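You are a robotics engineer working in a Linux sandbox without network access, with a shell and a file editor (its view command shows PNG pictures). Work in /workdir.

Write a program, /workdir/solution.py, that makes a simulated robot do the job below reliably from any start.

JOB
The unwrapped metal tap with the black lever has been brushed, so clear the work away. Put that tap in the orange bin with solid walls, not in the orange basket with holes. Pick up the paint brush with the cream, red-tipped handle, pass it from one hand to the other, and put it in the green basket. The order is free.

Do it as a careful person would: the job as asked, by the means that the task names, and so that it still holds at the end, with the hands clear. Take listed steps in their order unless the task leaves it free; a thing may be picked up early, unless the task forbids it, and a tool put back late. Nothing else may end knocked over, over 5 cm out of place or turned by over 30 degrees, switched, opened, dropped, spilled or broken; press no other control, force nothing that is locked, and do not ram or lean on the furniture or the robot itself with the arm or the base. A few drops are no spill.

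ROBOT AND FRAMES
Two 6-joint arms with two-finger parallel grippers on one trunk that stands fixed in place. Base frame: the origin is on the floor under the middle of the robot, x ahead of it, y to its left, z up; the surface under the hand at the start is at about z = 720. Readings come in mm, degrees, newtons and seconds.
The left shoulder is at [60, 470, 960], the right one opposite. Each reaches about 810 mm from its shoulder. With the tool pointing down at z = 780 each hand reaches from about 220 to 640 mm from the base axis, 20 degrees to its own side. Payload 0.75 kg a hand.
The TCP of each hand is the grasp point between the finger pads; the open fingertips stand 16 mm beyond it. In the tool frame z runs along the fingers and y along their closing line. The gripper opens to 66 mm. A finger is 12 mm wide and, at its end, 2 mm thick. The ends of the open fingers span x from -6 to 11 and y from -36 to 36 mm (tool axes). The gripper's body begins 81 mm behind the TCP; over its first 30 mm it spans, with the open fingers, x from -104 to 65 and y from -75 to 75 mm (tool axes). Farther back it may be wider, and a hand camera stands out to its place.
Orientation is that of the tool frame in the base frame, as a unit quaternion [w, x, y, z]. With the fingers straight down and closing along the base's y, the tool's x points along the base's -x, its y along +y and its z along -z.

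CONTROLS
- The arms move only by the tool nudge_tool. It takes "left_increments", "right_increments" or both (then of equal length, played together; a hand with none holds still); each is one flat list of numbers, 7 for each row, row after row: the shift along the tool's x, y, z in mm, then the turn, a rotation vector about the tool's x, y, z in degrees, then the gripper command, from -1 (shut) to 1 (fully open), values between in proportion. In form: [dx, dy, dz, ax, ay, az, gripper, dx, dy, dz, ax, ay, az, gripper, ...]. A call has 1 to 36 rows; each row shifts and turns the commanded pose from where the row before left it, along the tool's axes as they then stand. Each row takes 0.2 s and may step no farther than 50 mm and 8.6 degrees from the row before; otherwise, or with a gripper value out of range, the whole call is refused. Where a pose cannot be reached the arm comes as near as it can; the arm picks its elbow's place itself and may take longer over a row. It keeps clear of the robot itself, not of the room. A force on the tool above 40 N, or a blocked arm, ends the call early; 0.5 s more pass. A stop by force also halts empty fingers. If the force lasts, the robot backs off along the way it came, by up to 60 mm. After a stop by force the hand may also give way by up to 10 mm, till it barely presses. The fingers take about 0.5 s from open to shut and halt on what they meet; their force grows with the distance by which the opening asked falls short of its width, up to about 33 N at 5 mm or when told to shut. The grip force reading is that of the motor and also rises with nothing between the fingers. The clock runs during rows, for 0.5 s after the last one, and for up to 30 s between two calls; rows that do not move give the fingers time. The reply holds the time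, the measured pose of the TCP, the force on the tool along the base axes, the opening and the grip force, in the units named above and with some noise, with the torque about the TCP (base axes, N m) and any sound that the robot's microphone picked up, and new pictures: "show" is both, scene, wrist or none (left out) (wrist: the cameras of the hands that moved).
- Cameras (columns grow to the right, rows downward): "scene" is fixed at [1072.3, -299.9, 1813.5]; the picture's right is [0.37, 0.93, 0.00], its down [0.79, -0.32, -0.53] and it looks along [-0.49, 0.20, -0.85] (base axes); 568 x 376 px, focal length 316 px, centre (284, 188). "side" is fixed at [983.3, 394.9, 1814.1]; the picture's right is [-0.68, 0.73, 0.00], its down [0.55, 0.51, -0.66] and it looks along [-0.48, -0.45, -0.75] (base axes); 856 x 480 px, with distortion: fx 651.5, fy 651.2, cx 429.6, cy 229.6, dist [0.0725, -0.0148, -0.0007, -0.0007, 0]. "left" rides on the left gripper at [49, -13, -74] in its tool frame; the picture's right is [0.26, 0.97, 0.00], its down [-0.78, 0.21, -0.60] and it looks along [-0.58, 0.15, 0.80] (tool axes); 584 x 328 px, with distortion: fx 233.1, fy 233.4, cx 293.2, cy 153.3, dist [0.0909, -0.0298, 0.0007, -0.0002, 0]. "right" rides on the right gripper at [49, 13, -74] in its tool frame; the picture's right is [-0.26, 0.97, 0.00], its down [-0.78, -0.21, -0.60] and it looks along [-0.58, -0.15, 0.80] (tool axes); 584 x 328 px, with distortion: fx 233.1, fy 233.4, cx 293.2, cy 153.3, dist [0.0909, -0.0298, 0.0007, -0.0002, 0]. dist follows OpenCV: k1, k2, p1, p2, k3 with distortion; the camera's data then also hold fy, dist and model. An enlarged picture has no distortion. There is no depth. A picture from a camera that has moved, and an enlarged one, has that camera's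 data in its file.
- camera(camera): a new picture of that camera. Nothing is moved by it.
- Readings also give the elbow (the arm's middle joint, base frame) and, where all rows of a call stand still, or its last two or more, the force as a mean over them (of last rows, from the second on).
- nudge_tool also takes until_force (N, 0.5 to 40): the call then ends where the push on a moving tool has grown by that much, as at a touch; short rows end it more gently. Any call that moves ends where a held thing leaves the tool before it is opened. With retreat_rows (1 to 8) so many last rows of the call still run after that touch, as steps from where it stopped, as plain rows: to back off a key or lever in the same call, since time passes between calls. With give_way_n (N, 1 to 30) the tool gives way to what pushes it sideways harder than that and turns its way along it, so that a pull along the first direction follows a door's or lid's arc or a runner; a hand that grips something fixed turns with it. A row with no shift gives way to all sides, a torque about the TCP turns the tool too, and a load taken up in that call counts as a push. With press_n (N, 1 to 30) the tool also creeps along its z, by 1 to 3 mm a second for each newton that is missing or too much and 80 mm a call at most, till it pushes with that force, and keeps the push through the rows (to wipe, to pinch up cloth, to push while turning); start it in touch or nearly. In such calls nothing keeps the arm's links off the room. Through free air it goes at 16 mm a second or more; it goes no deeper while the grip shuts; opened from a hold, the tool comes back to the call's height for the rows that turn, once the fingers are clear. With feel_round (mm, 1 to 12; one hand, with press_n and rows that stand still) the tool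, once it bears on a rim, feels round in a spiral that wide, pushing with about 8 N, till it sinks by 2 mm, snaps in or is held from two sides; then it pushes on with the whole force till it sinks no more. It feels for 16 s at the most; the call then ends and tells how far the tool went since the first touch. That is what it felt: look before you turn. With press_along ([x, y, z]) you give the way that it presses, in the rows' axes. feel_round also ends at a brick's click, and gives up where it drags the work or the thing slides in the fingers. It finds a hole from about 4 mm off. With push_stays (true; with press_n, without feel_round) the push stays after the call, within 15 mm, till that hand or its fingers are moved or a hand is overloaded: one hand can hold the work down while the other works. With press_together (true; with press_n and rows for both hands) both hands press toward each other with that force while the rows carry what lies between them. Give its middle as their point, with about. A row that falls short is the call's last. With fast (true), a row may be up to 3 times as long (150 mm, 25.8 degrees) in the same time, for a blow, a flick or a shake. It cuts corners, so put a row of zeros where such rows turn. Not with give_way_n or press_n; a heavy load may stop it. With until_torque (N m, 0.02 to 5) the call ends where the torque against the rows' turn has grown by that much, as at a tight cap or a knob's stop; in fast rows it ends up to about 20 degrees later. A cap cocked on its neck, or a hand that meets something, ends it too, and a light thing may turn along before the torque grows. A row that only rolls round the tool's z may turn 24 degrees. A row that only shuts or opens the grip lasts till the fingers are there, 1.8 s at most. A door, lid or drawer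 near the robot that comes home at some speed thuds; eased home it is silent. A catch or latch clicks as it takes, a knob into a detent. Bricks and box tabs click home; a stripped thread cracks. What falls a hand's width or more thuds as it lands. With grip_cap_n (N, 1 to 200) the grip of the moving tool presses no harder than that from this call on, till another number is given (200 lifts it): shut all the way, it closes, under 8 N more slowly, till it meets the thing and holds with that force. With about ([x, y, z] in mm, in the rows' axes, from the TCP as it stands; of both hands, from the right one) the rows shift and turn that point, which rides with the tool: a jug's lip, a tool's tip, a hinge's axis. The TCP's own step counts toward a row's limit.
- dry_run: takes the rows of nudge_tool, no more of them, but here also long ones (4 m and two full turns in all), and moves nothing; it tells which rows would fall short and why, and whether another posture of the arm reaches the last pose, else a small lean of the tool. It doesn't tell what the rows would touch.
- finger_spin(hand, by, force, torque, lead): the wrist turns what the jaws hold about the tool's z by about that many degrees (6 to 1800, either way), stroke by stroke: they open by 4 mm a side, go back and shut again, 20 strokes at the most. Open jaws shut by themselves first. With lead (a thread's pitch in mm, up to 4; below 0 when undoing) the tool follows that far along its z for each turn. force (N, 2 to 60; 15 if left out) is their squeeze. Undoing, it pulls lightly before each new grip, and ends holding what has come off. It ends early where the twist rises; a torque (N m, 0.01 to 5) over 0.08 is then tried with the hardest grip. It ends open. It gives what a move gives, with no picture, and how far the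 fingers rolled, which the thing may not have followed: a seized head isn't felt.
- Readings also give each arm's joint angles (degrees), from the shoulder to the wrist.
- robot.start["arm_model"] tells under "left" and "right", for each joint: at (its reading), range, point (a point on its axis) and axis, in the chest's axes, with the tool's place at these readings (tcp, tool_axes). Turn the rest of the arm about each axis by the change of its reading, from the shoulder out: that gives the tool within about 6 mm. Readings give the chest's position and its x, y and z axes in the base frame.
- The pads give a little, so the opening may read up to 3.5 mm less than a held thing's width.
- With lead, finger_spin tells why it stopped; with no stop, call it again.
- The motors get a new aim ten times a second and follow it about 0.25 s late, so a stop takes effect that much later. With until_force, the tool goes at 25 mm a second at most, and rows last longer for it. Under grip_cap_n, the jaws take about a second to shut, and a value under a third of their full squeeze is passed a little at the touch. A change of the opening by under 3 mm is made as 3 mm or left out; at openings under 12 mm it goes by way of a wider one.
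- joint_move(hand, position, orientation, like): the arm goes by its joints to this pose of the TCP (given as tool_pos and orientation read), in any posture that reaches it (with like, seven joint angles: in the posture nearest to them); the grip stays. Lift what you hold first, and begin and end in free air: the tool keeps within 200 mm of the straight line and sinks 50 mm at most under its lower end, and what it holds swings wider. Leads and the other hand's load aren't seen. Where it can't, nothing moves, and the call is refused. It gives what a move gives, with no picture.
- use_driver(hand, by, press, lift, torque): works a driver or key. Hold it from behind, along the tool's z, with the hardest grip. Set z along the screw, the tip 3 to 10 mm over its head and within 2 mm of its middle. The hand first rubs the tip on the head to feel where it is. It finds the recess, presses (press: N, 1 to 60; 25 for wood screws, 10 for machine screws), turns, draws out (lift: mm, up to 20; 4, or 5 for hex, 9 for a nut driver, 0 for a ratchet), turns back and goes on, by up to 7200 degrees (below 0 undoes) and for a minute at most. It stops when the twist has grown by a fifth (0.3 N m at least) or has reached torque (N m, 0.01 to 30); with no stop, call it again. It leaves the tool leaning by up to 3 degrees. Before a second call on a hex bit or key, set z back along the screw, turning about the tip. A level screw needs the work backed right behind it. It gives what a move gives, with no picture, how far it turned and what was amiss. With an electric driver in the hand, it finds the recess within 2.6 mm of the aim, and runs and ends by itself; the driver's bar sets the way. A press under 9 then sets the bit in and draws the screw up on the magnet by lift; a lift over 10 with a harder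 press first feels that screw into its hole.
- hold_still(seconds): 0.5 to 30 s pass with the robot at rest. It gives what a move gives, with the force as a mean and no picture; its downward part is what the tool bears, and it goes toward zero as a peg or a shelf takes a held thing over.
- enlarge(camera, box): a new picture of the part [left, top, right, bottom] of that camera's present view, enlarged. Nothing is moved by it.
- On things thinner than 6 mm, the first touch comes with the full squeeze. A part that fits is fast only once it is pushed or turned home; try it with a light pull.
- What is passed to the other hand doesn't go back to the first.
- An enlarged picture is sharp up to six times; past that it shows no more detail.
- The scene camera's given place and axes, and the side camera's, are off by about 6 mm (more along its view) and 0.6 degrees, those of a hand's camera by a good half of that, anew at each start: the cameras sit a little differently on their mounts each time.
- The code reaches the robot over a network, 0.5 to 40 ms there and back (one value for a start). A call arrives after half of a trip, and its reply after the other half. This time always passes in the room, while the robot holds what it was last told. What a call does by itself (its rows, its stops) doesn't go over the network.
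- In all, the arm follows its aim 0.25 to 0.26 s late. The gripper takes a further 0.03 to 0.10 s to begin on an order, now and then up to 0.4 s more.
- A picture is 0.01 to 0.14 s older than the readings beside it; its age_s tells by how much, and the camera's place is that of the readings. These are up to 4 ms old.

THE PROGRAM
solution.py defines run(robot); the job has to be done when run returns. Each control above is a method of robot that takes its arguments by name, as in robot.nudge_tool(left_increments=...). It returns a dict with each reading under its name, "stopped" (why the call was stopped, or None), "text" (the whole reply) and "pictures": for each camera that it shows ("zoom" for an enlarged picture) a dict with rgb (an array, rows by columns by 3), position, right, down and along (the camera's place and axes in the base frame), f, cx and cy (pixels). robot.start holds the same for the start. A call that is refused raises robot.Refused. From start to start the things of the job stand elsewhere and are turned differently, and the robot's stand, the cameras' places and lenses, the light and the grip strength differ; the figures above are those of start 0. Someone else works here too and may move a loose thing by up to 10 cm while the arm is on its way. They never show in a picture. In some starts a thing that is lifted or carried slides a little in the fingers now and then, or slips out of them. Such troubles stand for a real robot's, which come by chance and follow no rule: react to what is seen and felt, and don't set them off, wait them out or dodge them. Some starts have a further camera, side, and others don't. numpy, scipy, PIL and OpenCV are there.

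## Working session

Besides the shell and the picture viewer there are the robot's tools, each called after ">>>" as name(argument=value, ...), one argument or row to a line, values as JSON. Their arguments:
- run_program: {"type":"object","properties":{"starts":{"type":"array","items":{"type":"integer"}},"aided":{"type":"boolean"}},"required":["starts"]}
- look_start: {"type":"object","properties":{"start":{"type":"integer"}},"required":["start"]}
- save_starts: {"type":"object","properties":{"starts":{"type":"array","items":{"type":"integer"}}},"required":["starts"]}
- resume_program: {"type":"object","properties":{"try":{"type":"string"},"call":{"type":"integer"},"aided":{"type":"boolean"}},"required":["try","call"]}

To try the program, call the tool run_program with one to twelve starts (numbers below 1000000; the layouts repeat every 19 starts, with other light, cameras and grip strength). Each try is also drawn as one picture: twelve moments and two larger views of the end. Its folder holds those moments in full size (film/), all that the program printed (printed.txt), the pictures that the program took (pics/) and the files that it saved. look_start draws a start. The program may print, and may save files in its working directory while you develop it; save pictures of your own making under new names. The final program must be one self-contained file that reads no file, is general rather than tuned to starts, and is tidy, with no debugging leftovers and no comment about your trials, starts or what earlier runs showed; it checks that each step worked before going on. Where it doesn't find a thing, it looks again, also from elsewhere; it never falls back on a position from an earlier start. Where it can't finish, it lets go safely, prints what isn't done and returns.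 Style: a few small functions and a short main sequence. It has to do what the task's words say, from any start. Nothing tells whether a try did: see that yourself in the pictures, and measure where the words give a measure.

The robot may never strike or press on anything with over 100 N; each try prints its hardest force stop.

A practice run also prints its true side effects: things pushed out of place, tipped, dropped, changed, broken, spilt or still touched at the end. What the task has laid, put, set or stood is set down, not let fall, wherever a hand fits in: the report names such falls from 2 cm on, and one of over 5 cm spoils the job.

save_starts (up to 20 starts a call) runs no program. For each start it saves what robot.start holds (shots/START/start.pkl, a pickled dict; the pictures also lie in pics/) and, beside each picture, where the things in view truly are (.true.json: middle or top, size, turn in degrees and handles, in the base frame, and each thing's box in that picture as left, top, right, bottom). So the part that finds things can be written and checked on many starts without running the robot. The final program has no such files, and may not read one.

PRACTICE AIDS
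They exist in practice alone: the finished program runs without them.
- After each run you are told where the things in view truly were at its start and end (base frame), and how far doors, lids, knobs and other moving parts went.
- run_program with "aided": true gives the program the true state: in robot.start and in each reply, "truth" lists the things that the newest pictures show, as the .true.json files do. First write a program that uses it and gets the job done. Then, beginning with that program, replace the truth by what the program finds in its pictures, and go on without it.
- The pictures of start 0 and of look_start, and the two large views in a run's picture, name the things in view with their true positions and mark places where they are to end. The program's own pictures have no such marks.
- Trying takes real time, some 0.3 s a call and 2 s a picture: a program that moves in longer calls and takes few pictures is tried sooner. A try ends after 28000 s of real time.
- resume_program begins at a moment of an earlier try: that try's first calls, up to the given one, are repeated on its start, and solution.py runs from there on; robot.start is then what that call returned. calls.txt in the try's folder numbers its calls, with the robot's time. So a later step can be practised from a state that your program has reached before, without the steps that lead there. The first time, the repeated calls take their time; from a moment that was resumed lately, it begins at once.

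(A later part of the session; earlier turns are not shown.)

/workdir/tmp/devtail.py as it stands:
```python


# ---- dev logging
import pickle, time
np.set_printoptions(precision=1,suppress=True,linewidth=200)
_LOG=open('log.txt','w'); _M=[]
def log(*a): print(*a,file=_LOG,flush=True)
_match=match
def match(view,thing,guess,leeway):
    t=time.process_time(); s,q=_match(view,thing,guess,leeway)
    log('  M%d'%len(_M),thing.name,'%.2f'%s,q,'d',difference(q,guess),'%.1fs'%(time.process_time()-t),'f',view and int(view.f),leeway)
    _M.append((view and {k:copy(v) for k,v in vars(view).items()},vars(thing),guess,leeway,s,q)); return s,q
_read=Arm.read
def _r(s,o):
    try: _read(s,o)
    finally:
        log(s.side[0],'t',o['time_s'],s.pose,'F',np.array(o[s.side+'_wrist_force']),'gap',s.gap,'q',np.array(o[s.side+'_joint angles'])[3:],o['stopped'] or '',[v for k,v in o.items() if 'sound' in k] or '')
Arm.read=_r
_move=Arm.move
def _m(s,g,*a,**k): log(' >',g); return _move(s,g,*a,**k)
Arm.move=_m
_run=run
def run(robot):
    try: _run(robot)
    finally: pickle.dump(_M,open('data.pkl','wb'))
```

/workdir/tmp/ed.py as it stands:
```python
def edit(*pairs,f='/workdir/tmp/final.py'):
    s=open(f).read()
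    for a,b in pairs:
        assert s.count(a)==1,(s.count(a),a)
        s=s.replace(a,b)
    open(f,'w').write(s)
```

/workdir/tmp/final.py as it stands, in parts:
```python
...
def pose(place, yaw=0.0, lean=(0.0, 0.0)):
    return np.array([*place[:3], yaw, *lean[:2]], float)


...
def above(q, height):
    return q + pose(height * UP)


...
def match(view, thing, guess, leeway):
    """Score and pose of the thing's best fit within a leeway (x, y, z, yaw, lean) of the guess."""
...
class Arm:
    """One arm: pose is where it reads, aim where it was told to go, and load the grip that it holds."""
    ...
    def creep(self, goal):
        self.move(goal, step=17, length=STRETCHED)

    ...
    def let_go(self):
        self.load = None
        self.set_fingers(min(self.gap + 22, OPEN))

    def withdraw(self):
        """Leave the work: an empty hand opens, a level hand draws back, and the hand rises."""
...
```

```bash
cd /workdir/runs; for s in 013_start404040 013_start60817 013_start250001 016_start96; do echo $s; awk '/^r t/ {gsub(/\[ */,"[ "); if ($5>640) print} /M[0-9]+ tap/ {if (n++>2) print}' $s/log.txt | cut -c1-112; done
```

```text
013_start404040
r t 35.9 [ 695.5 -325.4  974.7   -5.4   39.3    0.9] F [ -20.7  -5.4  -4.1] gap 25.2 q [ 58.5 -12.6  46.2  26.5]
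r t 38.2 [ 696.9 -325.   899.7   -4.9   23.3   -2.5] F [ -30.6  -9.5  -5.3] gap 25.2 q [ 36.4 -9.1 67.5 22.1]  
r t 39.0 [ 702.8 -324.   901.7   -5.4   25.2   -2.2] F [ -4.6 -2.   2.7] gap 25.2 q [ 36.3 -9.3 65.7 22.8]  
r t 39.7 [ 702.3 -324.5  886.9   -5.3   24.6   -2.3] F [ -22.3  -6.   -3.2] gap 25.2 q [ 37.4 -9.5 64.4 23. ]  
r t 40.4 [ 702.3 -325.2  883.8   -5.4   24.4   -2.4] F [ -21.4  -4.9   0.7] gap 25.2 q [ 37.4 -9.5 64.4 23. ]  
r t 41.2 [ 703.  -325.   881.5   -5.3   24.5   -2.4] F [ -10.7  -1.5   2.6] gap 25.2 q [ 37.5 -9.4 64.1 23. ]  
r t 41.9 [ 704.2 -325.1  881.    -5.3   24.8   -2.3] F [ 4.1 1.9 4.8] gap 25.2 q [ 37.5 -9.4 63.6 23. ]  
r t 42.6 [ 703.9 -325.3  880.2   -5.3   24.6   -2.3] F [ 3.5 1.  1.9] gap 25.2 q [ 37.6 -9.4 63.6 23. ]  
r t 44.4 [ 703.9 -325.2  880.2   -5.3   24.6   -2.3] F [ -6.8 -1.8 -2.1] gap 47.2 q [ 37.6 -9.4 63.6 23. ]  
r t 46.2 [ 707.1 -325.9  963.8   -5.4   40.2    1. ] F [ 26.5  6.7  1.2] gap 47.2 q [ 56.4 -12.5  44.7  26.3]  
r t 47.5 [ 707.2 -325.6  963.3   -5.4   40.3    1.2] F [ 28.3  7.4  1.2] gap 66.0 q [ 56.7 -12.5  44.3  26.4]  
  M9 tap 0.54 [  77.4   -8.2 -145.5    2.6  -25.8    7.4] d [ 5.7  9.4 -4.4  2.4 -8.9 12.5] 2.3s f 362 (55, 55, 
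013_start60817
r t 42.0 [ 696.4 -270.5  975.9   -6.2   43.7    3.1] F [ -24.8  -8.5  -4.4] gap 25.0 q [ 57.4 -17.4  42.3  35.6]
r t 44.2 [ 696.5 -269.   898.1   -6.1   28.1   -1.7] F [ -34.1 -12.4  -5.7] gap 25.0 q [ 36.  -12.6  63.3  30.2]
r t 45.0 [ 701.5 -270.2  899.    -6.5   28.7   -1.5] F [ -19.2  -8.   -1.3] gap 25.0 q [ 34.1 -12.4  63.4  30. ]
r t 45.8 [ 702.8 -269.8  892.4   -6.6   28.8   -1.6] F [ -24.7  -9.3  -2.7] gap 25.0 q [ 34.2 -12.6  62.6  30.3]
r t 46.5 [ 702.5 -269.8  889.6   -6.5   28.6   -1.6] F [ -8.8 -3.3  0.9] gap 25.0 q [ 34.2 -12.6  62.6  30.3]  
r t 47.3 [ 702.9 -269.4  886.4   -6.4   28.7   -1.5] F [ 11.9  4.5  3.5] gap 25.0 q [ 35.  -12.6  61.7  30.4]  
r t 48.0 [ 703.3 -268.9  885.7   -6.4   28.9   -1.4] F [ 8.9 4.7 4.4] gap 25.0 q [ 35.2 -12.6  61.3  30.4]  
r t 48.7 [ 702.9 -269.2  885.2   -6.4   28.8   -1.4] F [ -3.7 -1.5 -0.5] gap 25.0 q [ 35.2 -12.6  61.5  30.4]  
r t 50.0 [ 702.1 -269.7  882.7   -6.4   28.7   -1.5] F [ 19.8  7.2  4.1] gap 47.0 q [ 35.8 -12.6  61.2  30.4]  
r t 51.8 [ 705.5 -270.2  966.1   -6.7   44.7    3.3] F [ 29.   9.9  1.5] gap 47.0 q [ 56.4 -17.8  40.3  36.3]  
r t 53.1 [ 705.3 -271.   965.7   -6.7   44.7    3. ] F [ 11.8  4.1 -3.4] gap 65.9 q [ 56.5 -18.1  40.4  36.5]  
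  M9 tap 0.50 [  72.7  -10.1 -153.6   -0.1  -22.3    8.5] d [  2.9   4.  -11.9  -0.2  -3.6  15.9] 2.1s f 352 (55
013_start250001
  M8 tap 0.58 [ 27.    6.  -56.   -0.2  -0.3   4.2] d [ 1.2  7.  -2.3 -0.   0.   4.1] 1.3s f 313 (22, 22, 14, 12
r t 43.6 [ 698.2 -315.3  975.2   -7.1   40.1    0.6] F [ -20.8  -5.5  -3.1] gap 25.2 q [ 57.2 -14.2  46.2  30. ]
r t 45.9 [ 699.9 -315.1  898.9   -6.9   24.7   -3.1] F [ -31.6  -8.5  -5.8] gap 25.2 q [ 35.1 -10.5  67.   25.6]
r t 46.6 [ 703.1 -315.6  898.6   -7.    24.7   -3. ] F [ -31.   -9.8  -3.8] gap 25.2 q [ 32.5 -10.4  68.1  25.3]
r t 47.4 [ 703.2 -315.7  891.8   -6.8   24.7   -3. ] F [ 8.9 3.1 4.4] gap 25.2 q [ 33.5 -10.4  67.   25.2]  
r t 48.1 [ 701.2 -316.   875.4   -6.6   24.1   -3. ] F [ 21.3  6.6  0.5] gap 25.2 q [ 36.3 -10.4  64.7  25.4]  
r t 49.0 [ 699.1 -316.7  866.2   -6.4   23.5   -3.1] F [ 19.8  6.4 -2.1] gap 25.2 q [ 37.8 -10.4  63.8  25.6]  
r t 49.8 [ 699.6 -316.6  865.3   -6.4   23.8   -3.1] F [ 25.7  8.6  0. ] gap 25.2 q [ 38.  -10.4  63.4  25.7]  
r t 50.5 [ 700.1 -316.8  863.1   -6.6   23.9   -3. ] F [ 27.2  8.6  2.1] gap 25.2 q [ 38.4 -10.5  62.8  25.8]  
r t 51.2 [ 700.6 -316.7  862.9   -6.7   24.1   -3. ] F [ 24.2  6.8  0.4] gap 25.2 q [ 38.5 -10.5  62.5  25.9]  
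r t 51.9 [ 701.4 -316.6  862.4   -6.8   24.3   -2.9] F [ 29.5  8.9  4.1] gap 25.2 q [ 39.  -10.6  61.9  26.1]  
r t 52.6 [ 700.9 -316.6  862.3   -6.8   24.3   -2.9] F [ -0.6 -0.8 -3.4] gap 25.2 q [ 39.2 -10.6  61.8  26.2]  
r t 53.9 [ 700.9 -316.7  862.4   -6.8   24.3   -2.9] F [ 4.4  0.8 -1.8] gap 47.2 q [ 39.2 -10.6  61.9  26.2]  
r t 55.8 [ 704.7 -317.2  964.4   -7.    40.     0.4] F [ 28.   8.   0.8] gap 47.2 q [ 55.7 -14.   45.8  29.6]  
r t 57.1 [ 704.8 -317.1  964.1   -7.    40.1    0.5] F [ 28.7  8.5  1.5] gap 66.1 q [ 55.9 -14.1  45.5  29.6]  
  M10 tap 0.44 [  79.8  -16.7 -153.4    5.1  -22.9    5.4] d [ 11.4   1.6 -11.7   5.   -5.   11.3] 2.0s f 360 (5
  M11 tap 0.53 [  94.1  -34.8 -168.9  -21.7  -44.4   -0.9] d [ 24.2 -12.8 -21.  -21.5 -24.    2.6] 2.0s f 374 (5
r t 66.8 [ 663.4 -327.5  988.2  -20.4   29.6    4.6] F [ -7.  -2.3 -3.7] gap 66.1 q [ 56.9 -2.9 58.3 35.3]  
r t 67.8 [ 663.4 -327.5  988.2  -20.5   29.5    4.7] F [ -9.7 -3.  -4.4] gap 66.1 q [ 56.9 -2.9 58.3 35.4]  
  M12 tap 0.46 [  49.3  -25.4 -201.1   -8.   -50.1  -24. ] d [  0.8   2.9 -23.7  -8.1 -24.2  -9.3] 2.2s f 414 (5
016_start96
r t 53.8 [ 696.3 -320.9  977.6   -2.8   39.7    2.3] F [ -22.1  -5.9  -4.6] gap 22.1 q [ 58.4 -11.   45.5  23.4]
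r t 57.1 [ 699.1 -320.1  898.7   -2.6   23.6   -1.5] F [ -32.2  -7.6  -5.6] gap 22.1 q [ 34.8 -8.1 67.8 19.6]  
r t 57.9 [ 703.5 -318.8  900.6   -2.6   24.6   -1.2] F [ 3.2 2.7 1.9] gap 22.1 q [ 33.6 -8.1 67.3 19.6]  
r t 58.6 [ 702.3 -321.6  875.8   -2.6   23.9   -1.6] F [ 26.6  7.2 -0.5] gap 22.1 q [ 37.2 -8.4 64.  20. ]  
r t 59.3 [ 701.7 -322.4  870.5   -2.7   23.9   -1.8] F [ 33.3 10.3  0.9] gap 22.1 q [ 38.2 -8.7 63.1 20.4]  
r t 60.0 [ 701.9 -322.5  869.8   -2.7   24.1   -1.8] F [ 32.7  9.5  1.2] gap 22.1 q [ 38.7 -8.9 62.6 20.5]  
r t 60.8 [ 702.3 -322.4  869.7   -2.8   24.2   -1.8] F [ 30.1  9.6  3.4] gap 22.1 q [ 38.8 -8.9 62.3 20.7]  
r t 61.5 [ 702.9 -322.5  869.7   -2.9   24.6   -1.7] F [ 28.5  9.1  4.3] gap 22.1 q [ 39.2 -9.  61.8 20.8]  
r t 62.2 [ 703.2 -322.5  869.8   -2.8   24.8   -1.7] F [ 28.6  9.8  5.1] gap 22.1 q [ 39.7 -9.  61.2 20.8]  
r t 63.0 [ 703.1 -322.4  869.9   -2.8   24.8   -1.5] F [ 20.9  7.3  1.3] gap 22.1 q [ 39.8 -9.  61.2 20.8]  
r t 64.3 [ 703.1 -322.4  870.1   -2.8   24.8   -1.5] F [ 30.2  9.8  2.1] gap 43.9 q [ 39.8 -9.  61.2 20.8]  
r t 66.3 [ 650.8 -335.4  970.5   -3.    24.3   -1.6] F [ 25.4  7.   1.2] gap 43.9 q [ 55.3 -8.6 64.9 20.5]  
r t 67.6 [ 648.6 -335.8  969.5   -2.9   24.    -1.7] F [ 28.9  7.7  3.2] gap 66.0 q [ 55.9 -8.6 65.  20.4]  
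  M9 tap 0.52 [  89.1  -12.6 -142.1    0.4  -18.9    2.7] d [25.4  5.6  2.7  0.3 -0.4  7.2] 4.6s f 374 (55, 55, 
```

```bash
cd /workdir/tmp; cat > e27.py <<'EOF'
from ed import edit
edit(
('"""Go down from the margin over the goal until something is touched, then ease off."""',
 '''"""Go down from the margin over the goal until something bears the hand, then ease off.

        Friction alone stalls the hand for a moment and swings the force reading, so both are weighed.
        """'''),
('''        free = self.push
        while self.aim[2] > goal[2] - margin - 20:
            free, height = min(free, self.push), self.pose[2]
            self.creep(above(self.aim, -3))
            if self.push > free + 5 + (height - self.pose[2]):
                return self.creep(above(self.aim, 4))
''','''        felt = []
        while self.aim[2] > goal[2] - margin - 30:
            felt = [*felt[-4:], (self.pose[2] - self.aim[2], self.push)]
            lag, growth = np.subtract(felt[-1], felt[0])
            if lag + 0.25 * growth > 7:
                return self.creep(above(self.aim, lag))
            self.creep(above(self.aim, -2))
'''),
('''        arm.let_go()
        arm.withdraw()
''','''        arm.let_go()
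        arm.creep(above(arm.aim, 50))
        arm.withdraw()
'''),
)
EOF
python3 e27.py; sed -i "s/o\['stopped'\] or '',/'T',o[s.side+'_wrist_torque'],o['stopped'] or '',/" devtail.py; cat >> devtail.py <<'EOF'
_fd0=Arm.feel_down
def _fd1(s,g,m):
    log('FEEL',g)
    try: return _fd0(s,g,m)
    finally: log('FELT')
Arm.feel_down=_fd1
EOF
cat final.py devtail.py > ../solution.py
```

```text
(no output)
```

>>> run_program(
  starts=[404040,60817,901234,96],
)

```text
start 404040: the program ran to its end; ended at 208 s after 151 calls; force stops 0; side effects: none; picture: runs/019_start404040/film.png
truly, at the start (base frame, mm): black-lever tap middle [372.0, -316.0, 733.0], turned 16.0 degrees; parts bin middle [773.0, -335.0, 887.0], turned -93.0 degrees; paint brush middle [419.0, -28.0, 726.0], turned 60.0 degrees; plastic basket middle [391.0, 373.0, 769.0], turned -166.0 degrees
truly, at the end (base frame, mm): black-lever tap middle [734.0, -327.0, 853.0], turned -1.0 degrees; parts bin middle [773.0, -335.0, 887.0], turned -93.0 degrees; paint brush middle [380.0, 377.0, 729.0], turned 107.0 degrees; plastic basket middle [391.0, 373.0, 769.0], turned -166.0 degrees; ball valve middle [388.0, -460.0, 738.0], turned -90.0 degrees; ball valve handle middle [418.0, -460.0, 730.0], turned to 0.0 degrees (shut 0.0, open 90.0); hinge leaf middle [681.0, -314.0, 837.0], turned to -0.0 degrees (shut 0.0, open 175.0); tap flange middle [696.0, -366.0, 825.0], turned -89.0 degrees; butt hinge middle [701.0, -316.0, 841.0], turned -94.0 degrees; small bag of hinges middle [699.0, -325.0, 833.0]; butt hinge middle [702.0, -315.0, 837.0], turned -93.0 degrees; butt hinge middle [706.0, -315.0, 831.0], turned -93.0 degrees
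truly, parts that move: ball valve handle turns from 0 (shut) to 90 (open) degrees: 0 at the start, 0 to 0 on the way, 0 at the end; black-lever tap handle turns from 0 (shut) to 90 (open) degrees: 0 at the start, 0 to 0.7 on the way, 0.7 at the end; hinge leaf turns from 0 (shut) to 175 (open) degrees: -0 at the start, -0 to -0 on the way, -0 at the end; long-lever tap handle turns from 0 (shut) to 90 (open) degrees: 0 at the start, 0 to 0.1 on the way, 0.1 at the end; hinge leaf turns from 0 (shut) to 175 (open) degrees: -0 at the start, -0 to -0 on the way, -0 at the end; hinge leaf turns from 0 (shut) to 175 (open) degrees: 0 at the start, 0 to 0 on the way, 0 at the end; valve box lid turns from 0 (shut) to 170 (open) degrees: -0 at the start, -0 to -0 on the way, -0 at the end

start 60817: the program ran to its end; ended at 207 s after 154 calls; force stops 0; side effects: none; picture: runs/019_start60817/film.png
truly, at the start (base frame, mm): black-lever tap middle [322.0, -290.0, 734.0], turned 132.0 degrees; parts bin middle [773.0, -284.0, 887.0], turned -93.0 degrees; paint brush middle [370.0, -88.0, 726.0], turned -54.0 degrees; plastic basket middle [394.0, 334.0, 769.0], turned -3.0 degrees; black-lever tap handle middle [278.0, -305.0, 729.0], turned to -0.0 degrees (shut 0.0, open 90.0)
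truly, at the end (base frame, mm): black-lever tap middle [738.0, -273.0, 853.0], turned -10.0 degrees; parts bin middle [773.0, -284.0, 887.0], turned -93.0 degrees; paint brush middle [404.0, 335.0, 729.0], turned 88.0 degrees; plastic basket middle [394.0, 334.0, 769.0], turned -3.0 degrees; ball valve middle [388.0, -410.0, 738.0], turned -90.0 degrees; ball valve handle middle [418.0, -410.0, 730.0], turned to 0.0 degrees (shut 0.0, open 90.0); hinge leaf middle [680.0, -261.0, 839.0], turned to -0.0 degrees (shut 0.0, open 175.0); sleeved blue-sticker tap middle [700.0, -459.0, 837.0], turned 91.0 degrees; tap flange middle [698.0, -311.0, 826.0], turned -89.0 degrees; small bag of hinges middle [698.0, -271.0, 833.0]; butt hinge middle [701.0, -262.0, 841.0], turned -94.0 degrees
truly, parts that move: black-lever tap handle turns from 0 (shut) to 90 (open) degrees: -0 at the start, -0 to -0 on the way, 0 at the end; ball valve handle turns from 0 (shut) to 90 (open) degrees: 0 at the start, 0 to 0 on the way, 0 at the end; hinge leaf turns from 0 (shut) to 175 (open) degrees: -0 at the start, -0 to -0 on the way, -0 at the end; long-lever tap handle turns from 0 (shut) to 90 (open) degrees: 0 at the start, 0 to 0.1 on the way, 0.1 at the end; valve box lid turns from 0 (shut) to 170 (open) degrees: -0 at the start, -0 to -0 on the way, -0 at the end

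start 901234: the program ran to its end; ended at 214 s after 160 calls; force stops 0; side effects: none; picture: runs/019_start901234/film.png
truly, at the start (base frame, mm): black-lever tap middle [305.0, -299.0, 734.0], turned 90.0 degrees; parts bin middle [773.0, -334.0, 887.0], turned -93.0 degrees; paint brush middle [427.0, -209.0, 726.0], turned 73.0 degrees; plastic basket middle [390.0, 291.0, 769.0], turned -163.0 degrees; black-lever tap handle middle [262.0, -282.0, 729.0], turned to -0.0 degrees (shut 0.0, open 90.0)
truly, at the end (base frame, mm): black-lever tap middle [740.0, -326.0, 853.0], turned -4.0 degrees; parts bin middle [774.0, -335.0, 887.0], turned -93.0 degrees; paint brush middle [396.0, 294.0, 729.0], turned 106.0 degrees; plastic basket middle [390.0, 291.0, 769.0], turned -163.0 degrees; ball valve middle [388.0, -460.0, 738.0], turned -90.0 degrees; ball valve handle middle [418.0, -460.0, 730.0], turned to 0.0 degrees (shut 0.0, open 90.0); hinge leaf middle [680.0, -312.0, 838.0], turned to -0.0 degrees (shut 0.0, open 175.0); small bag of hinges middle [697.0, -325.0, 834.0]; tap flange middle [697.0, -364.0, 826.0], turned -89.0 degrees; butt hinge middle [701.0, -313.0, 840.0], turned -94.0 degrees; butt hinge middle [702.0, -313.0, 837.0], turned -93.0 degrees; butt hinge middle [705.0, -313.0, 831.0], turned -93.0 degrees
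truly, parts that move: black-lever tap handle turns from 0 (shut) to 90 (open) degrees: -0 at the start, -0 to -0 on the way, 0 at the end; ball valve handle turns from 0 (shut) to 90 (open) degrees: 0 at the start, 0 to 0 on the way, 0 at the end; hinge leaf turns from 0 (shut) to 175 (open) degrees: -0 at the start, -0 to -0 on the way, -0 at the end; long-lever tap handle turns from 0 (shut) to 90 (open) degrees: 0 at the start, 0 to 0.1 on the way, 0.1 at the end; hinge leaf turns from 0 (shut) to 175 (open) degrees: -0 at the start, -0 to -0 on the way, -0 at the end; hinge leaf turns from 0 (shut) to 175 (open) degrees: 2.2 at the start, 2.2 to 2.2 on the way, 2.2 at the end

start 96: the program ran to its end; ended at 216 s after 160 calls; force stops 0; side effects: none; picture: runs/019_start96/film.png
truly, at the start (base frame, mm): black-lever tap middle [433.0, -318.0, 733.0], turned -179.0 degrees; parts bin middle [773.0, -335.0, 887.0], turned -93.0 degrees; paint brush middle [423.0, -153.0, 726.0], turned 169.0 degrees; plastic basket middle [365.0, 330.0, 769.0], turned 2.0 degrees; black-lever tap handle middle [416.0, -362.0, 729.0], turned to 0.0 degrees (shut 0.0, open 90.0); ball valve middle [388.0, -460.0, 738.0], turned -90.0 degrees
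truly, at the end (base frame, mm): black-lever tap middle [743.0, -327.0, 850.0], turned 2.0 degrees; parts bin middle [766.0, -335.0, 887.0], turned -93.0 degrees; paint brush middle [361.0, 325.0, 729.0], turned 90.0 degrees; plastic basket middle [366.0, 330.0, 769.0], turned 2.0 degrees; ball valve middle [388.0, -460.0, 738.0], turned -90.0 degrees; ball valve handle middle [418.0, -460.0, 730.0], turned to 0.0 degrees (shut 0.0, open 90.0); hinge leaf middle [673.0, -313.0, 841.0], turned to -0.0 degrees (shut 0.0, open 175.0); small bag of hinges middle [690.0, -326.0, 833.0]; tap flange middle [689.0, -367.0, 825.0], turned -88.0 degrees; butt hinge middle [694.0, -315.0, 839.0], turned -96.0 degrees
truly, parts that move: black-lever tap handle turns from 0 (shut) to 90 (open) degrees: 0 at the start, 0 to 0.2 on the way, 0.2 at the end; ball valve handle turns from 0 (shut) to 90 (open) degrees: 0 at the start, 0 to 0 on the way, 0 at the end; hinge leaf turns from 0 (shut) to 175 (open) degrees: -0 at the start, -0 to -0 on the way, -0 at the end; long-lever tap handle turns from 0 (shut) to 90 (open) degrees: 0 at the start, 0 to 0.3 on the way, 0.3 at the end; hinge leaf turns from 0 (shut) to 175 (open) degrees: -0 at the start, -0 to -0 on the way, -0 at the end; hinge leaf turns from 0 (shut) to 175 (open) degrees: -0 at the start, -0 to -0 on the way, -0 at the end; valve box lid turns from 0 (shut) to 170 (open) degrees: -0 at the start, -0 to -0 on the way, -0 at the end
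```

```bash
cd /workdir/tmp; cat > feel.py <<'EOF'
import re,glob,sys,numpy as np
def feels(pat):
    for f in sorted(glob.glob(pat)):
        cur=None
        for l in open(f):
            if l.startswith('FEEL'): cur=[]; goal=np.array(l[l.index('[')+1:l.index(']')].split(),float)
            elif l.startswith('FELT'): yield f.split('/')[-2],goal,np.array(cur); cur=None
            elif cur is not None:
                m=re.match(r'([rl]) t (\S+) \[(.*?)\] F \[(.*?)\] gap (\S+) q \[(.*?)\] T \[(.*?)\]',l)
                if m:
                    q=np.array(m[3].split(),float); F=np.array(m[4].split(),float); T=np.array(m[7].split(','),float)
                    r=(q[:3]-[60,470 if m[1]=='l' else -470,960])/1000; ax=np.array([r[1],-r[0],0])/np.hypot(*r[:2])
                    cur.append([q[2],F[2],(np.cross(r,F)+T)@ax/np.hypot(*r[:2]),np.linalg.norm(F),float(m[6].split()[0])])
if __name__=='__main__':
    for n,g,a in feels(sys.argv[1]):
        if len(sys.argv)>2 and g[0]<600: 
            print(n,'table end %+.0f steps %d Fmax %.0f last dz'%(a[-1,0]-g[2],len(a)-4,a[:,3].max()),np.round(-np.diff(a[:-1,0])[-4:],1)); continue
        print(n,g[:3].round(),'end %+.0f'%(a[-1,0]-g[2]),'Fmax %.0f'%a[:,3].max(),'elbow %.0f'%a[:,4].min())
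        print('   dz',' '.join('%.1f'%x for x in -np.diff(a[2:,0])))
        print('   sh',' '.join('%.0f'%x for x in a[2:,2]))
EOF
python3 feel.py '../runs/019_*/log.txt'
```

```text
019_start404040 [ 342. -321.  738.] end -1 Fmax 23 elbow 127
   dz 2.6 1.9 1.5 1.1 2.4 1.5 0.1 0.1 -0.0
   sh -0 -1 -1 -0 -1 -1 1 3 8 3
019_start404040 [ 702. -325.  861.] end +0 Fmax 33 elbow 35
   dz 2.9 0.5 4.7 1.9 -0.1 1.7 -0.2 3.6 1.1 -0.1 0.1 1.0 0.1 1.6
   sh 3 0 3 3 3 1 4 4 1 3 0 5 0 4 -6
019_start404040 [443.   8. 734.] end +4 Fmax 35 elbow 34
   dz 0.7 4.2 3.4 -0.0 -0.0 0.1 0.1 -0.0
   sh 6 6 2 -0 0 -2 3 2 3
019_start404040 [392. 362. 733.] end +6 Fmax 22 elbow 118
   dz 2.2 1.7 2.3 2.4 1.8 2.5 0.2 0.1 0.1 -0.0
   sh 5 4 5 4 4 5 5 13 12 15 11
019_start60817 [ 338. -318.  738.] end -2 Fmax 29 elbow 128
   dz 2.4 1.4 2.5 2.0 2.1 0.2 -0.0 -0.0 0.1
   sh 7 7 8 8 8 7 11 15 22 12
019_start60817 [ 701. -270.  862.] end -5 Fmax 37 elbow 36
   dz 1.8 1.3 2.1 4.6 -0.2 1.5 0.3 3.3 3.4 0.2 4.4 0.4 0.1 2.7 3.2 4.4 -0.6 0.2 0.8 0.3 0.5
   sh -2 -1 5 -1 -6 1 5 5 5 4 5 6 4 5 3 -1 -3 1 4 5 6 -1
019_start60817 [ 397. -124.  736.] end +2 Fmax 20 elbow 85
   dz 2.4 1.8 1.9 1.5 0.1 -0.0 -0.0 -0.0
   sh 3 3 3 3 4 6 6 7 7
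019_start60817 [404. 322. 735.] end +11 Fmax 13 elbow 113
   dz 2.7 2.3 1.4 2.4 0.5 0.8 0.3 0.6 -0.1
   sh 6 6 4 5 4 7 9 9 11 9
019_start901234 [ 299. -329.  737.] end -2 Fmax 27 elbow 136
   dz 3.0 1.4 2.2 2.7 2.1 1.0 0.1 0.1 -0.0
   sh 10 8 9 9 9 9 10 18 23 14
019_start901234 [ 702. -321.  864.] end -5 Fmax 36 elbow 34
   dz 6.2 1.4 0.7 1.3 1.1 0.2 4.6 0.4 1.1 -0.1 1.8 0.1 0.9 0.1 0.1 0.1
   sh 3 3 3 3 3 3 4 3 -2 4 4 4 4 5 7 10 -5
019_start901234 [ 439. -168.  735.] end +2 Fmax 20 elbow 84
   dz 1.4 2.4 1.4 1.0 -0.0 0.1 -0.0
   sh -2 -3 -2 -3 0 2 5 2
019_start901234 [398. 279. 739.] end -0 Fmax 21 elbow 106
   dz 1.8 1.5 2.0 0.8 2.6 1.9 2.1 2.0 2.4 2.5 1.0 0.4 -0.0 0.2 -0.1
   sh -0 -1 -0 -2 -0 1 1 1 1 0 -2 -2 1 5 9 3
019_start96 [ 464. -321.  738.] end -2 Fmax 21 elbow 101
   dz 0.4 2.5 2.0 1.8 2.4 2.1 0.1 0.1 0.2 -0.1
   sh -0 1 -1 0 -1 0 -0 2 3 6 6
019_start96 [ 703. -320.  864.] end +4 Fmax 34 elbow 36
   dz 4.6 -0.3 4.4 1.4 3.2 2.7 1.3 4.6 2.7 2.8 -0.1 0.6 2.2 0.1 -0.1 0.2 0.1 -0.6
   sh 4 1 4 3 5 5 3 5 5 5 4 5 0 8 9 9 4 8 -4
019_start96 [ 378. -138.  730.] end +2 Fmax 20 elbow 92
   dz 1.7 1.7 2.8 1.0 0.1 -0.0 0.1 -0.1
   sh 6 5 6 4 7 10 10 12 10
019_start96 [366. 314. 733.] end +6 Fmax 28 elbow 122
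   dz 3.1 1.6 1.8 2.5 1.8 2.2 2.2 0.7 -0.1 0.1 -0.0
   sh -2 -1 0 2 1 -0 -0 -0 1 5 11 8
```

```bash
cd /workdir/tmp && wc -l final.py && sed -n 1,400p final.py
```

```text
789 final.py
"""Clear the work away: the tap into the orange bin, the brush from hand to hand into the green basket.

Things are found by fitting models of their edges to pictures: roughly with the fixed cameras, then
exactly with the camera of the hand that goes to them. Lengths are in mm and angles in degrees.
"""
from copy import copy
from dataclasses import dataclass, replace

import cv2
import numpy as np
from scipy.spatial.transform import Rotation as Rot

TABLE = 720.0
OPEN = 66.0
LIKELY = 0.85                       # the share of a sure score from which a fit is worth another look
BENT, STRETCHED = 560.0, 595.0      # shoulder to wrist; the force reading is poor in a stretched arm
UP = np.array([0.0, 0.0, 1.0])
FINGERS_DOWN = Rot.from_euler("y", 180, degrees=True)
RNG = np.random.default_rng(0)


class Trouble(Exception):
    """A step did not work, and may be begun again."""


class Unseen(Trouble):
    """A thing is not where it was looked for."""


class Stuck(Exception):
    """A part of the job cannot be done."""


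# ---------------------------------------------------------------------------------------- poses
# A pose is [x, y, z, yaw, lean x, lean y]. Without lean, a thing lies level and a hand points down
# with its camera looking ahead along the yaw; the lean swings the fingers toward x and y.

def pose(place, yaw=0.0, lean=(0.0, 0.0)):
    return np.array([*place[:3], yaw, *lean[:2]], float)


def heading(yaw):
    return np.array([np.cos(np.radians(yaw)), np.sin(np.radians(yaw)), 0.0])


def angle(degrees):
    return (degrees + 180) % 360 - 180


def lean_of(q):
    return Rot.from_rotvec(q[..., [5, 4, 3]] * [1, -1, 0], degrees=True)


def turn_of(q):
    return lean_of(q) * Rot.from_rotvec(q[..., 3:4] * UP, degrees=True)


def pose_of(place, turn):
    lean, _ = Rot.align_vectors(turn.apply(UP), UP)
    about_x, about_y, _ = lean.as_rotvec(degrees=True)
    return pose(place, (lean.inv() * turn).as_rotvec(degrees=True)[2], (-about_y, about_x))


def compose(frame, q):
    """The pose that is q when seen from the frame."""
    return pose_of(frame[:3] + turn_of(frame).apply(q[:3]), turn_of(frame) * turn_of(q))


def inverse(q):
    return pose_of(-turn_of(q).inv().apply(q[:3]), turn_of(q).inv())


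def difference(a, b):
    return pose(a - b, angle(a[3] - b[3]), (a - b)[4:])


def distance(a, b):
    return np.linalg.norm(a[:3] - b[:3])


def above(q, height):
    return q + pose(height * UP)


def level(q):
    return pose(q, q[3])


def slant(q):
    return np.hypot(*q[4:])


def leaning_at_most(q, most):
    return pose(q, q[3], q[4:] * most / max(slant(q), most))


# ------------------------------------------------------------------- what the things look like

@dataclass
class Thing:
    name: str
    shapes: list            # its edges, once for each way that it can lie
    box: tuple              # half its length, width and height
    grain: float            # the step of the search for it
    sure: float             # the score from which a fit counts as the thing
    hue: tuple = (0, 999)   # its colour's hue, and how far that may be off
    spots: tuple = ()       # (x, y, z, weight): where that colour speaks for or against it
    vantage: tuple = ()     # the pose, seen from the thing, from which a hand sees it well
    zones: tuple = ()       # where to search: (middle, leeway, a hand's pose that overlooks it)


def edges(spacing, *lines):
    """Samples [point, direction, radius] along lines of (x, y, z) and tubes of (x, y, z, radius)."""
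    rows = []
    for line in lines:
        line = np.array([[*corner, 0][:4] for corner in line], float)
        for a, b in zip(line, line[1:]):
            count = max(1, round(distance(a, b) / spacing))
            for *point, radius in np.linspace(a, b, 2 * count + 1)[1::2]:
                rows += [[*point, *(b - a)[:3] / distance(a, b), side] for side in {radius, -radius}]
    return np.array(rows)


def arch(x, y, radius, yaw, corners=4):
    """The upper part of a ring round a tube that runs along the yaw."""
    return [(x, y, 0) + radius * (np.sin(a) * heading(yaw + 90) + np.cos(a) * UP)
            for a in np.radians(np.linspace(-60, 60, corners))]


def tipped(shape, lean):
    turn = lean_of(pose(UP, 0, lean))
    return np.hstack([turn.apply(shape[:, :3]), turn.apply(shape[:, 3:6]), shape[:, 6:]])


def mirrored(shape):
    return shape * [1, -1, 1, 1, -1, 1, 1]


def both_halves(shape):
    return np.vstack([shape, mirrored(shape)])


def table_zones(height, ys):
    """Strips of the table, first for a thing that lies flat, then for one that rests on something."""
    layers = (405, 0, (155, 125, 15, 180, 8)), (460, 50, (170, 125, 60, 180, 24))
    return [(pose((x, y, TABLE + height + rise)), leeway, pose((x - 115, y, TABLE + 270 + rise)))
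            for x, rise, leeway in layers for y in ys]


FINGER_EDGES = both_halves(edges(
    2,
    # outline and pocket of an open finger
    [(14.3, 35.5, 30), (2.6, 33, -14.5), (-7.4, 33, -14.5), (-19.9, 41.3, 30)],
    [(10, 37.3, 40), (-2.1, 34.2, 5.2), (-9.3, 37.4, 40)]))
FINGERS = Thing("fingers", [FINGER_EDGES], (12, 36, 14), grain=3, sure=0.7)

TAP_EDGES = edges(
    3,
    # thread and nut
    [(-48, 0, 0, 10.3), (-33, 0, 0, 10.3)], *(arch(x, 0, 10.3, 0) for x in (-48, -43, -38)),
    [(-33, 0, 0, 13.5), (-26, 0, 0, 13.5)], arch(-33, 0, 15, 0, 3), arch(-26, 0, 15, 0, 3),
    # body, spout and nozzle
    [(-24, 0, 0, 10.1), (-14, 0, 0, 10.1)], [(-14, -10, 0), (-3, -12.6, 0), (5, -12.6, 0), (14, -11, 0)],
    [(14, 0, 0, 11.1), (26, 0, 0, 7.4), (30, -1, 0, 7.4), (36.4, -6.6, 0, 7.4), (42.6, -22, 0, 7.4)],
    [(42.6, -22, 0, 9.4), (47, -35, 0, 7.5)], arch(42.6, -22, 9.4, -71), arch(47, -35, 7.5, -71),
    # stem, hub and lever
    [(0, 13, 0, 10.8), (0, 24, 0, 10.8)], arch(0, 20, 11.4, 90), arch(0, 24, 11.4, 90),
    [(0, 24, 0, 8.8), (0, 35, 0, 8.8)],
    *([(8, 34.4 + y, 5), (17.5, 35 + y, 5), (32, 40 + y, 5), (59, 40.6 + y, 5)] for y in (-3, 3)))
TAP = Thing(
    "tap", [tipped(TAP_EDGES, (-4.5, -4)), tipped(mirrored(TAP_EDGES), (-4.5, 4))], (60, 45, 15),
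    grain=5, sure=0.44, vantage=pose((-60, 0, 160)), zones=table_zones(13, (-290, -70, -470)),
    spots=[(x, y, 0, -0.08) for x, y in ((-40, 0), (0, 0), (44, -25), (0, 25), (45, 40))])
TAP_ON_STOCK = replace(
    TAP, shapes=[tipped(shape, (0, roll)) for shape in TAP.shapes for roll in (-32, 0, 32)], sure=0.34)

BRUSH_EDGES = both_halves(edges(
    4,
    # outline from the red tip to the bristles, the seams across it, and the hole in the tip
    [(-107, 0, 4), (-107, 2, 4), (-103.7, 6.3, 4), (-87.3, 10, 4), (-65.7, 11.3, 3), (-44.4, 10.9, 3),
     (-15, 7.8, 3), (6.7, 7.5, 3), (27.3, 17.5, 3), (65, 17.5, 4), (100, 20, 3)],
    *([(x, 0, 4.7), (x, y, 4.7)] for x, y in ((-65.7, 10), (6.7, 7), (35, 16), (65, 16))),
    [(-86.6, 0, 4.7), (-84.6, 3.5, 4.7), (-80.6, 3.5, 4.7), (-78.6, 0, 4.7)]))
BRUSH = Thing(
    "brush", [BRUSH_EDGES], (108, 20, 6), grain=6, sure=1.0, hue=(355, 22),
    spots=[*((x, 0, 4, 0.05) for x in (-70, -75, -92, -100)),
           (-55, 0, 4, -0.1), (-80, 22, 0, -0.05), (-80, -22, 0, -0.05)],
    vantage=pose((80, 0, 165), 180), zones=table_zones(6, (-100, -320, 120, 340)))
HELD_BRUSH = replace(BRUSH, sure=0.65)
HANDLE = replace(BRUSH, shapes=[BRUSH_EDGES[BRUSH_EDGES[:, 0] < 36]], sure=0.72)

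BIN_EDGES = both_halves(edges(
    8,
    # outer and inner rim, from the low lip at the front; the corners of the walls
    [(-135, 0, -58), (-135, 77, -58), (-65, 91, 0), (134, 90, 0), (134, 0, 0)],
    [(-65, 76, 0), (120, 76, 0), (120, 0, 0)],
    [(120, 76, 0), (116, 69, -135)], [(-135, 77, -58), (-103, 69, -135), (-103, 0, -135)]))
BIN = Thing(
    "orange bin", [BIN_EDGES], (135, 91, 60), grain=10, sure=1.25, hue=(22, 14),
    spots=[(x, y * side, z, 0.06) for side in (1, -1)
           for x, y, z in ((120, 40, -40), (0, 76, -40), (-80, 76, -50), (-125, 30, -80))],
    vantage=pose((-265, 0, 80), 0, (12, 0)),
    zones=[(pose((770, y, TABLE + 236)), (100, 110, 20, 30, 10), pose((480, y, TABLE + 330), 0, (12, 0)))
           for y in (-330, -480, -180)])

BASKET_EDGES = both_halves(edges(
    8,
    # rim and floor
    *([(a, b, z, radius) for a, b in ((-x, 0), (-x, y - 11), (11 - x, y), (x - 11, y), (x, y - 11), (x, 0))]
      for x, y, z, radius in ((142, 93, -4, 3.5), (122, 74, -96, 0)))))
BASKET = Thing(
    "green basket", [BASKET_EDGES], (147, 97, 40), grain=12, sure=1.05, hue=(148, 28),
    spots=[(x, y * side, 0, weight) for x in (-110, 0, 110) for side in (1, -1)
           for y, weight in ((50, 0.04), (92, 0.04), (104, -0.04))],
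    vantage=pose((-150, 0, 230)),
    zones=[(pose((400, y, TABLE + 99), -90), (130, 160, 20, 90, 10), pose((380, y + 170, TABLE + 380), -90))
           for y in (290, 430, 130)])


@dataclass
class Grip:
    thing: Thing
    hand: np.ndarray        # the hand's pose, seen from the thing
    width: float


NUT = Grip(TAP, pose((-27.5, 0, 3)), 24)
FERRULE = Grip(BRUSH, pose((48, 0, 10), 180), 34)
NECK = Grip(BRUSH, pose((-9, 0, 10), 180), 16)


# -------------------------------------------------------------------------------------- seeing

class View:
    """A picture with its camera."""

    def __init__(self, picture):
        self.rgb, self.f = np.asarray(picture["rgb"]), float(picture["f"])
        self.cx, self.cy = float(picture["cx"]) - 0.5, float(picture["cy"]) - 0.5
        self.eye = np.array(picture["position"], float)
        self.axes = np.array([picture[name] for name in ("right", "down", "along")], float)

    def seen_from(self, frame):
        view, back = copy(self), turn_of(frame).inv()
        view.eye, view.axes = back.apply(self.eye - frame[:3]), back.apply(self.axes)
        return view

    def box_round(self, points):
        """The part of the picture that holds these points, or None if they are out of view."""
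        x, y, z = self.axes @ (points - self.eye).T
        pixels = np.array([x, y]).T * self.f / np.maximum(z, 1)[:, None] + (self.cx, self.cy)
        pixels = np.clip(pixels, 0, self.rgb.shape[1::-1]).astype(int)
        low, high = pixels.min(0), pixels.max(0)
        return [*low.tolist(), *high.tolist()] if min(high - low) > 20 else None

    def edge_field(self, blur):
        """For each pixel, how clear an edge is there, as a vector at twice the edge's angle."""
        smooth = cv2.GaussianBlur(np.log(self.rgb.astype(np.float32) + 20), (0, 0), blur)
        down, right = np.gradient(smooth * blur, axis=(0, 1))
        doubled = ((right + 1j * down) ** 2).mean(2)
        strength = np.sqrt(abs(doubled)) + 1e-9
        field = doubled / strength / (cv2.GaussianBlur(strength, (0, 0), 2 * blur) + 0.015)
        return np.dstack([field.real, field.imag]).astype(np.float32)

    def tint(self, hue, width):
        """For each pixel, how much it has this hue, from 0 to 1."""
        hsv = cv2.cvtColor(cv2.GaussianBlur(self.rgb.astype(np.float32) + 10, (0, 0), 1.5), cv2.COLOR_RGB2HSV)
        return np.exp(-(angle(hsv[..., 0] - hue) / width) ** 4) * np.clip(hsv[..., 1] * 4 - 0.7, 0, 1)

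    def project(self, shape, poses):
        """Columns, rows and normals of a shape's samples in the picture, one line for each pose."""
        turn = (self.axes @ turn_of(poses).as_matrix()).astype(np.float32)
        place = ((poses[:, :3] - self.eye) @ self.axes.T).astype(np.float32)
        shape = shape.astype(np.float32)
        point = [turn[:, i] @ shape[:, :3].T + place[:, i, None] for i in range(3)]
        along = [turn[:, i] @ shape[:, 3:6].T for i in range(3)]
        normal = [along[i - 2] * point[i - 1] - along[i - 1] * point[i - 2] for i in range(3)]
        outward = shape[:, 6] / np.sqrt(sum(n * n for n in normal) + 1e-6)
        x, y, z = (p + outward * n for p, n in zip(point, normal))
        scale = self.f / np.maximum(z, 1)
        return x * scale + self.cx, y * scale + self.cy, normal[0], normal[1]

    def edge_score(self, field, shape, poses):
        u, v, nx, ny = self.project(shape, poses)
        found = cv2.remap(field, u, v, cv2.INTER_LINEAR)
        agreement = found[..., 0] * (nx * nx - ny * ny) + found[..., 1] * 2 * nx * ny
        return (agreement / (nx * nx + ny * ny + 1e-6)).mean(1)

    def tint_score(self, tint, spots, poses):
        if not spots:
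            return 0
        spots = np.array(spots, float)
        u, v, _, _ = self.project(np.pad(spots[:, :3], ((0, 0), (0, 4))), poses)
        return cv2.remap(tint, u, v, cv2.INTER_LINEAR) @ spots[:, 3]


def peaks(rate, leeway, cell, count=6):
    """The few separate poses that rate highest on a grid."""
    ticks = [np.arange(-(far // step), far // step + 1) * step for far, step in zip(leeway, cell)]
    grid = np.stack(np.meshgrid(*ticks), -1).reshape(-1, 6)
    scores = np.concatenate([rate(grid[i:i + 1000]) for i in range(0, len(grid), 1000)])
    for _ in range(count):
        best = grid[scores.argmax()]
        scores[(abs(grid - best) < 2.5 * cell).all(1)] -= 10
        yield best


def climb(rate, q, spread, rounds=10, count=240):
    """The pose near q that rates highest, by drawing poses round the best of the draw before."""
    cloud = q + RNG.standard_normal((count, 6)) * spread
    for _ in range(rounds):
        best = cloud[np.argsort(-rate(cloud))[:count // 6]]
        steps, q = best - q, best.mean(0)
        cloud = q + RNG.standard_normal((count, len(best))) @ steps / len(best) ** 0.5
    return q


def match(view, thing, guess, leeway):
    """Score and pose of the thing's best fit within a leeway (x, y, z, yaw, lean) of the guess."""
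    if view is None:
        return 0.0, guess
    view, leeway = view.seen_from(guess), np.array([*leeway, leeway[-1]], float)
    away = np.linalg.norm(view.eye)
    pixels = thing.grain * view.f / away
    sharp, tint = view.edge_field(max(pixels / 10, 0.7)), view.tint(*thing.hue)
    rough, medium = (cv2.GaussianBlur(sharp, (0, 0), pixels * share) for share in (0.45, 0.2))
    cell = thing.grain * np.array([1, 1, 1.5 * away / max(thing.box), 110 / max(thing.box), 5, 5])
    spread = 0.6 * np.minimum(leeway, cell)
    along_sight = np.eye(6)
    along_sight[2, :3] = view.eye / max(view.eye[2], away / 3)

    def rater(field, shape):
        def rate(steps):
            poses, off = steps @ along_sight, abs(steps / leeway)
            doubt = 0.02 * (off[:, [2, 4, 5]] ** 2).sum(1) + np.maximum(off - 1.2, 0).sum(1)
            return view.edge_score(field, shape, poses) + view.tint_score(tint, thing.spots, poses) - doubt
        return rate

    def refine(shape, q):
        q = climb(rater(sharp, shape), climb(rater(medium, shape), q, 0.7 * spread), 0.35 * spread)
        return rater(sharp, shape)(q[None])[0], shape, q

    fits = [refine(shape, climb(rater(rough, shape), q, spread))
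            for shape in thing.shapes for q in peaks(rater(rough, shape[::3]), leeway, cell)]
    for _ in range(14):
        score, shape, q = max(fits, key=lambda fit: fit[0])
        fits.append(refine(shape, q + RNG.standard_normal(6) * spread * 0.75))
    return score, compose(guess, q @ along_sight)


def corners(thing, guess, leeway):
    """The corners of the room that the thing may take up."""
    half = np.array(thing.box if leeway[3] < 45 else (thing.box[0], *thing.box[::2])) + leeway[:3]
    signs = np.array([(x, y, z) for x in (-1, 1) for y in (-1, 1) for z in (-1, 1)])
    return guess[:3] + turn_of(guess).apply(signs * half)


def enlarged(robot, camera, box):
    return box and View(robot.enlarge(camera=camera, box=box)["pictures"]["zoom"])


def fixed_view(robot, camera, points):
    return enlarged(robot, camera, View(robot.start["pictures"][camera]).box_round(points))


# ------------------------------------------------------------------------------------ the arms

class Arm:
    """One arm: pose is where it reads, aim where it was told to go, and load the grip that it holds."""

    def __init__(self, robot, side):
        self.robot, self.side, self.sign = robot, side, 1 if side == "left" else -1
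        self.shoulder = np.array([60.0, 470.0 * self.sign, 960.0])
        self.home = pose((330, 380 * self.sign, TABLE + 360))
        self.opening, self.load, self.free_place = OPEN, None, None
        self.read(robot.start)
        self.aim = self.pose
        self.mount = View(robot.start["pictures"][side]).seen_from(self.pose)
        self.calibrate()

    def read(self, reply):
        """Take in the readings; a lost load or a stopped call is trouble."""
        turn = Rot.from_quat(np.roll(reply[f"{self.side}_orientation"], -1)) * FINGERS_DOWN
        self.pose = pose_of(reply[f"{self.side}_tool_pos"], turn)
        self.pose[3] = self.bearing(self.pose) + angle(self.pose[3] - self.bearing(self.pose))
        self.gap, self.push = reply[f"{self.side}_finger_gap"], reply[f"{self.side}_wrist_force"][2]
        if reply["stopped"]:
            self.aim = self.pose
        if self.load and self.gap < 5:
            name, self.load = self.load.thing.name, None
            raise Trouble(f"the {name} has left the {self.side} hand")
        if reply["stopped"]:
            raise Trouble(reply["stopped"])

    def bearing(self, q):
        return np.degrees(np.arctan2(q[1] - self.shoulder[1], q[0] - self.shoulder[0]))

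    def stretch(self, q):
        """How far the wrist is from the shoulder with the hand in this pose."""
        return distance(compose(q, pose(200 * UP)), self.shoulder)
```

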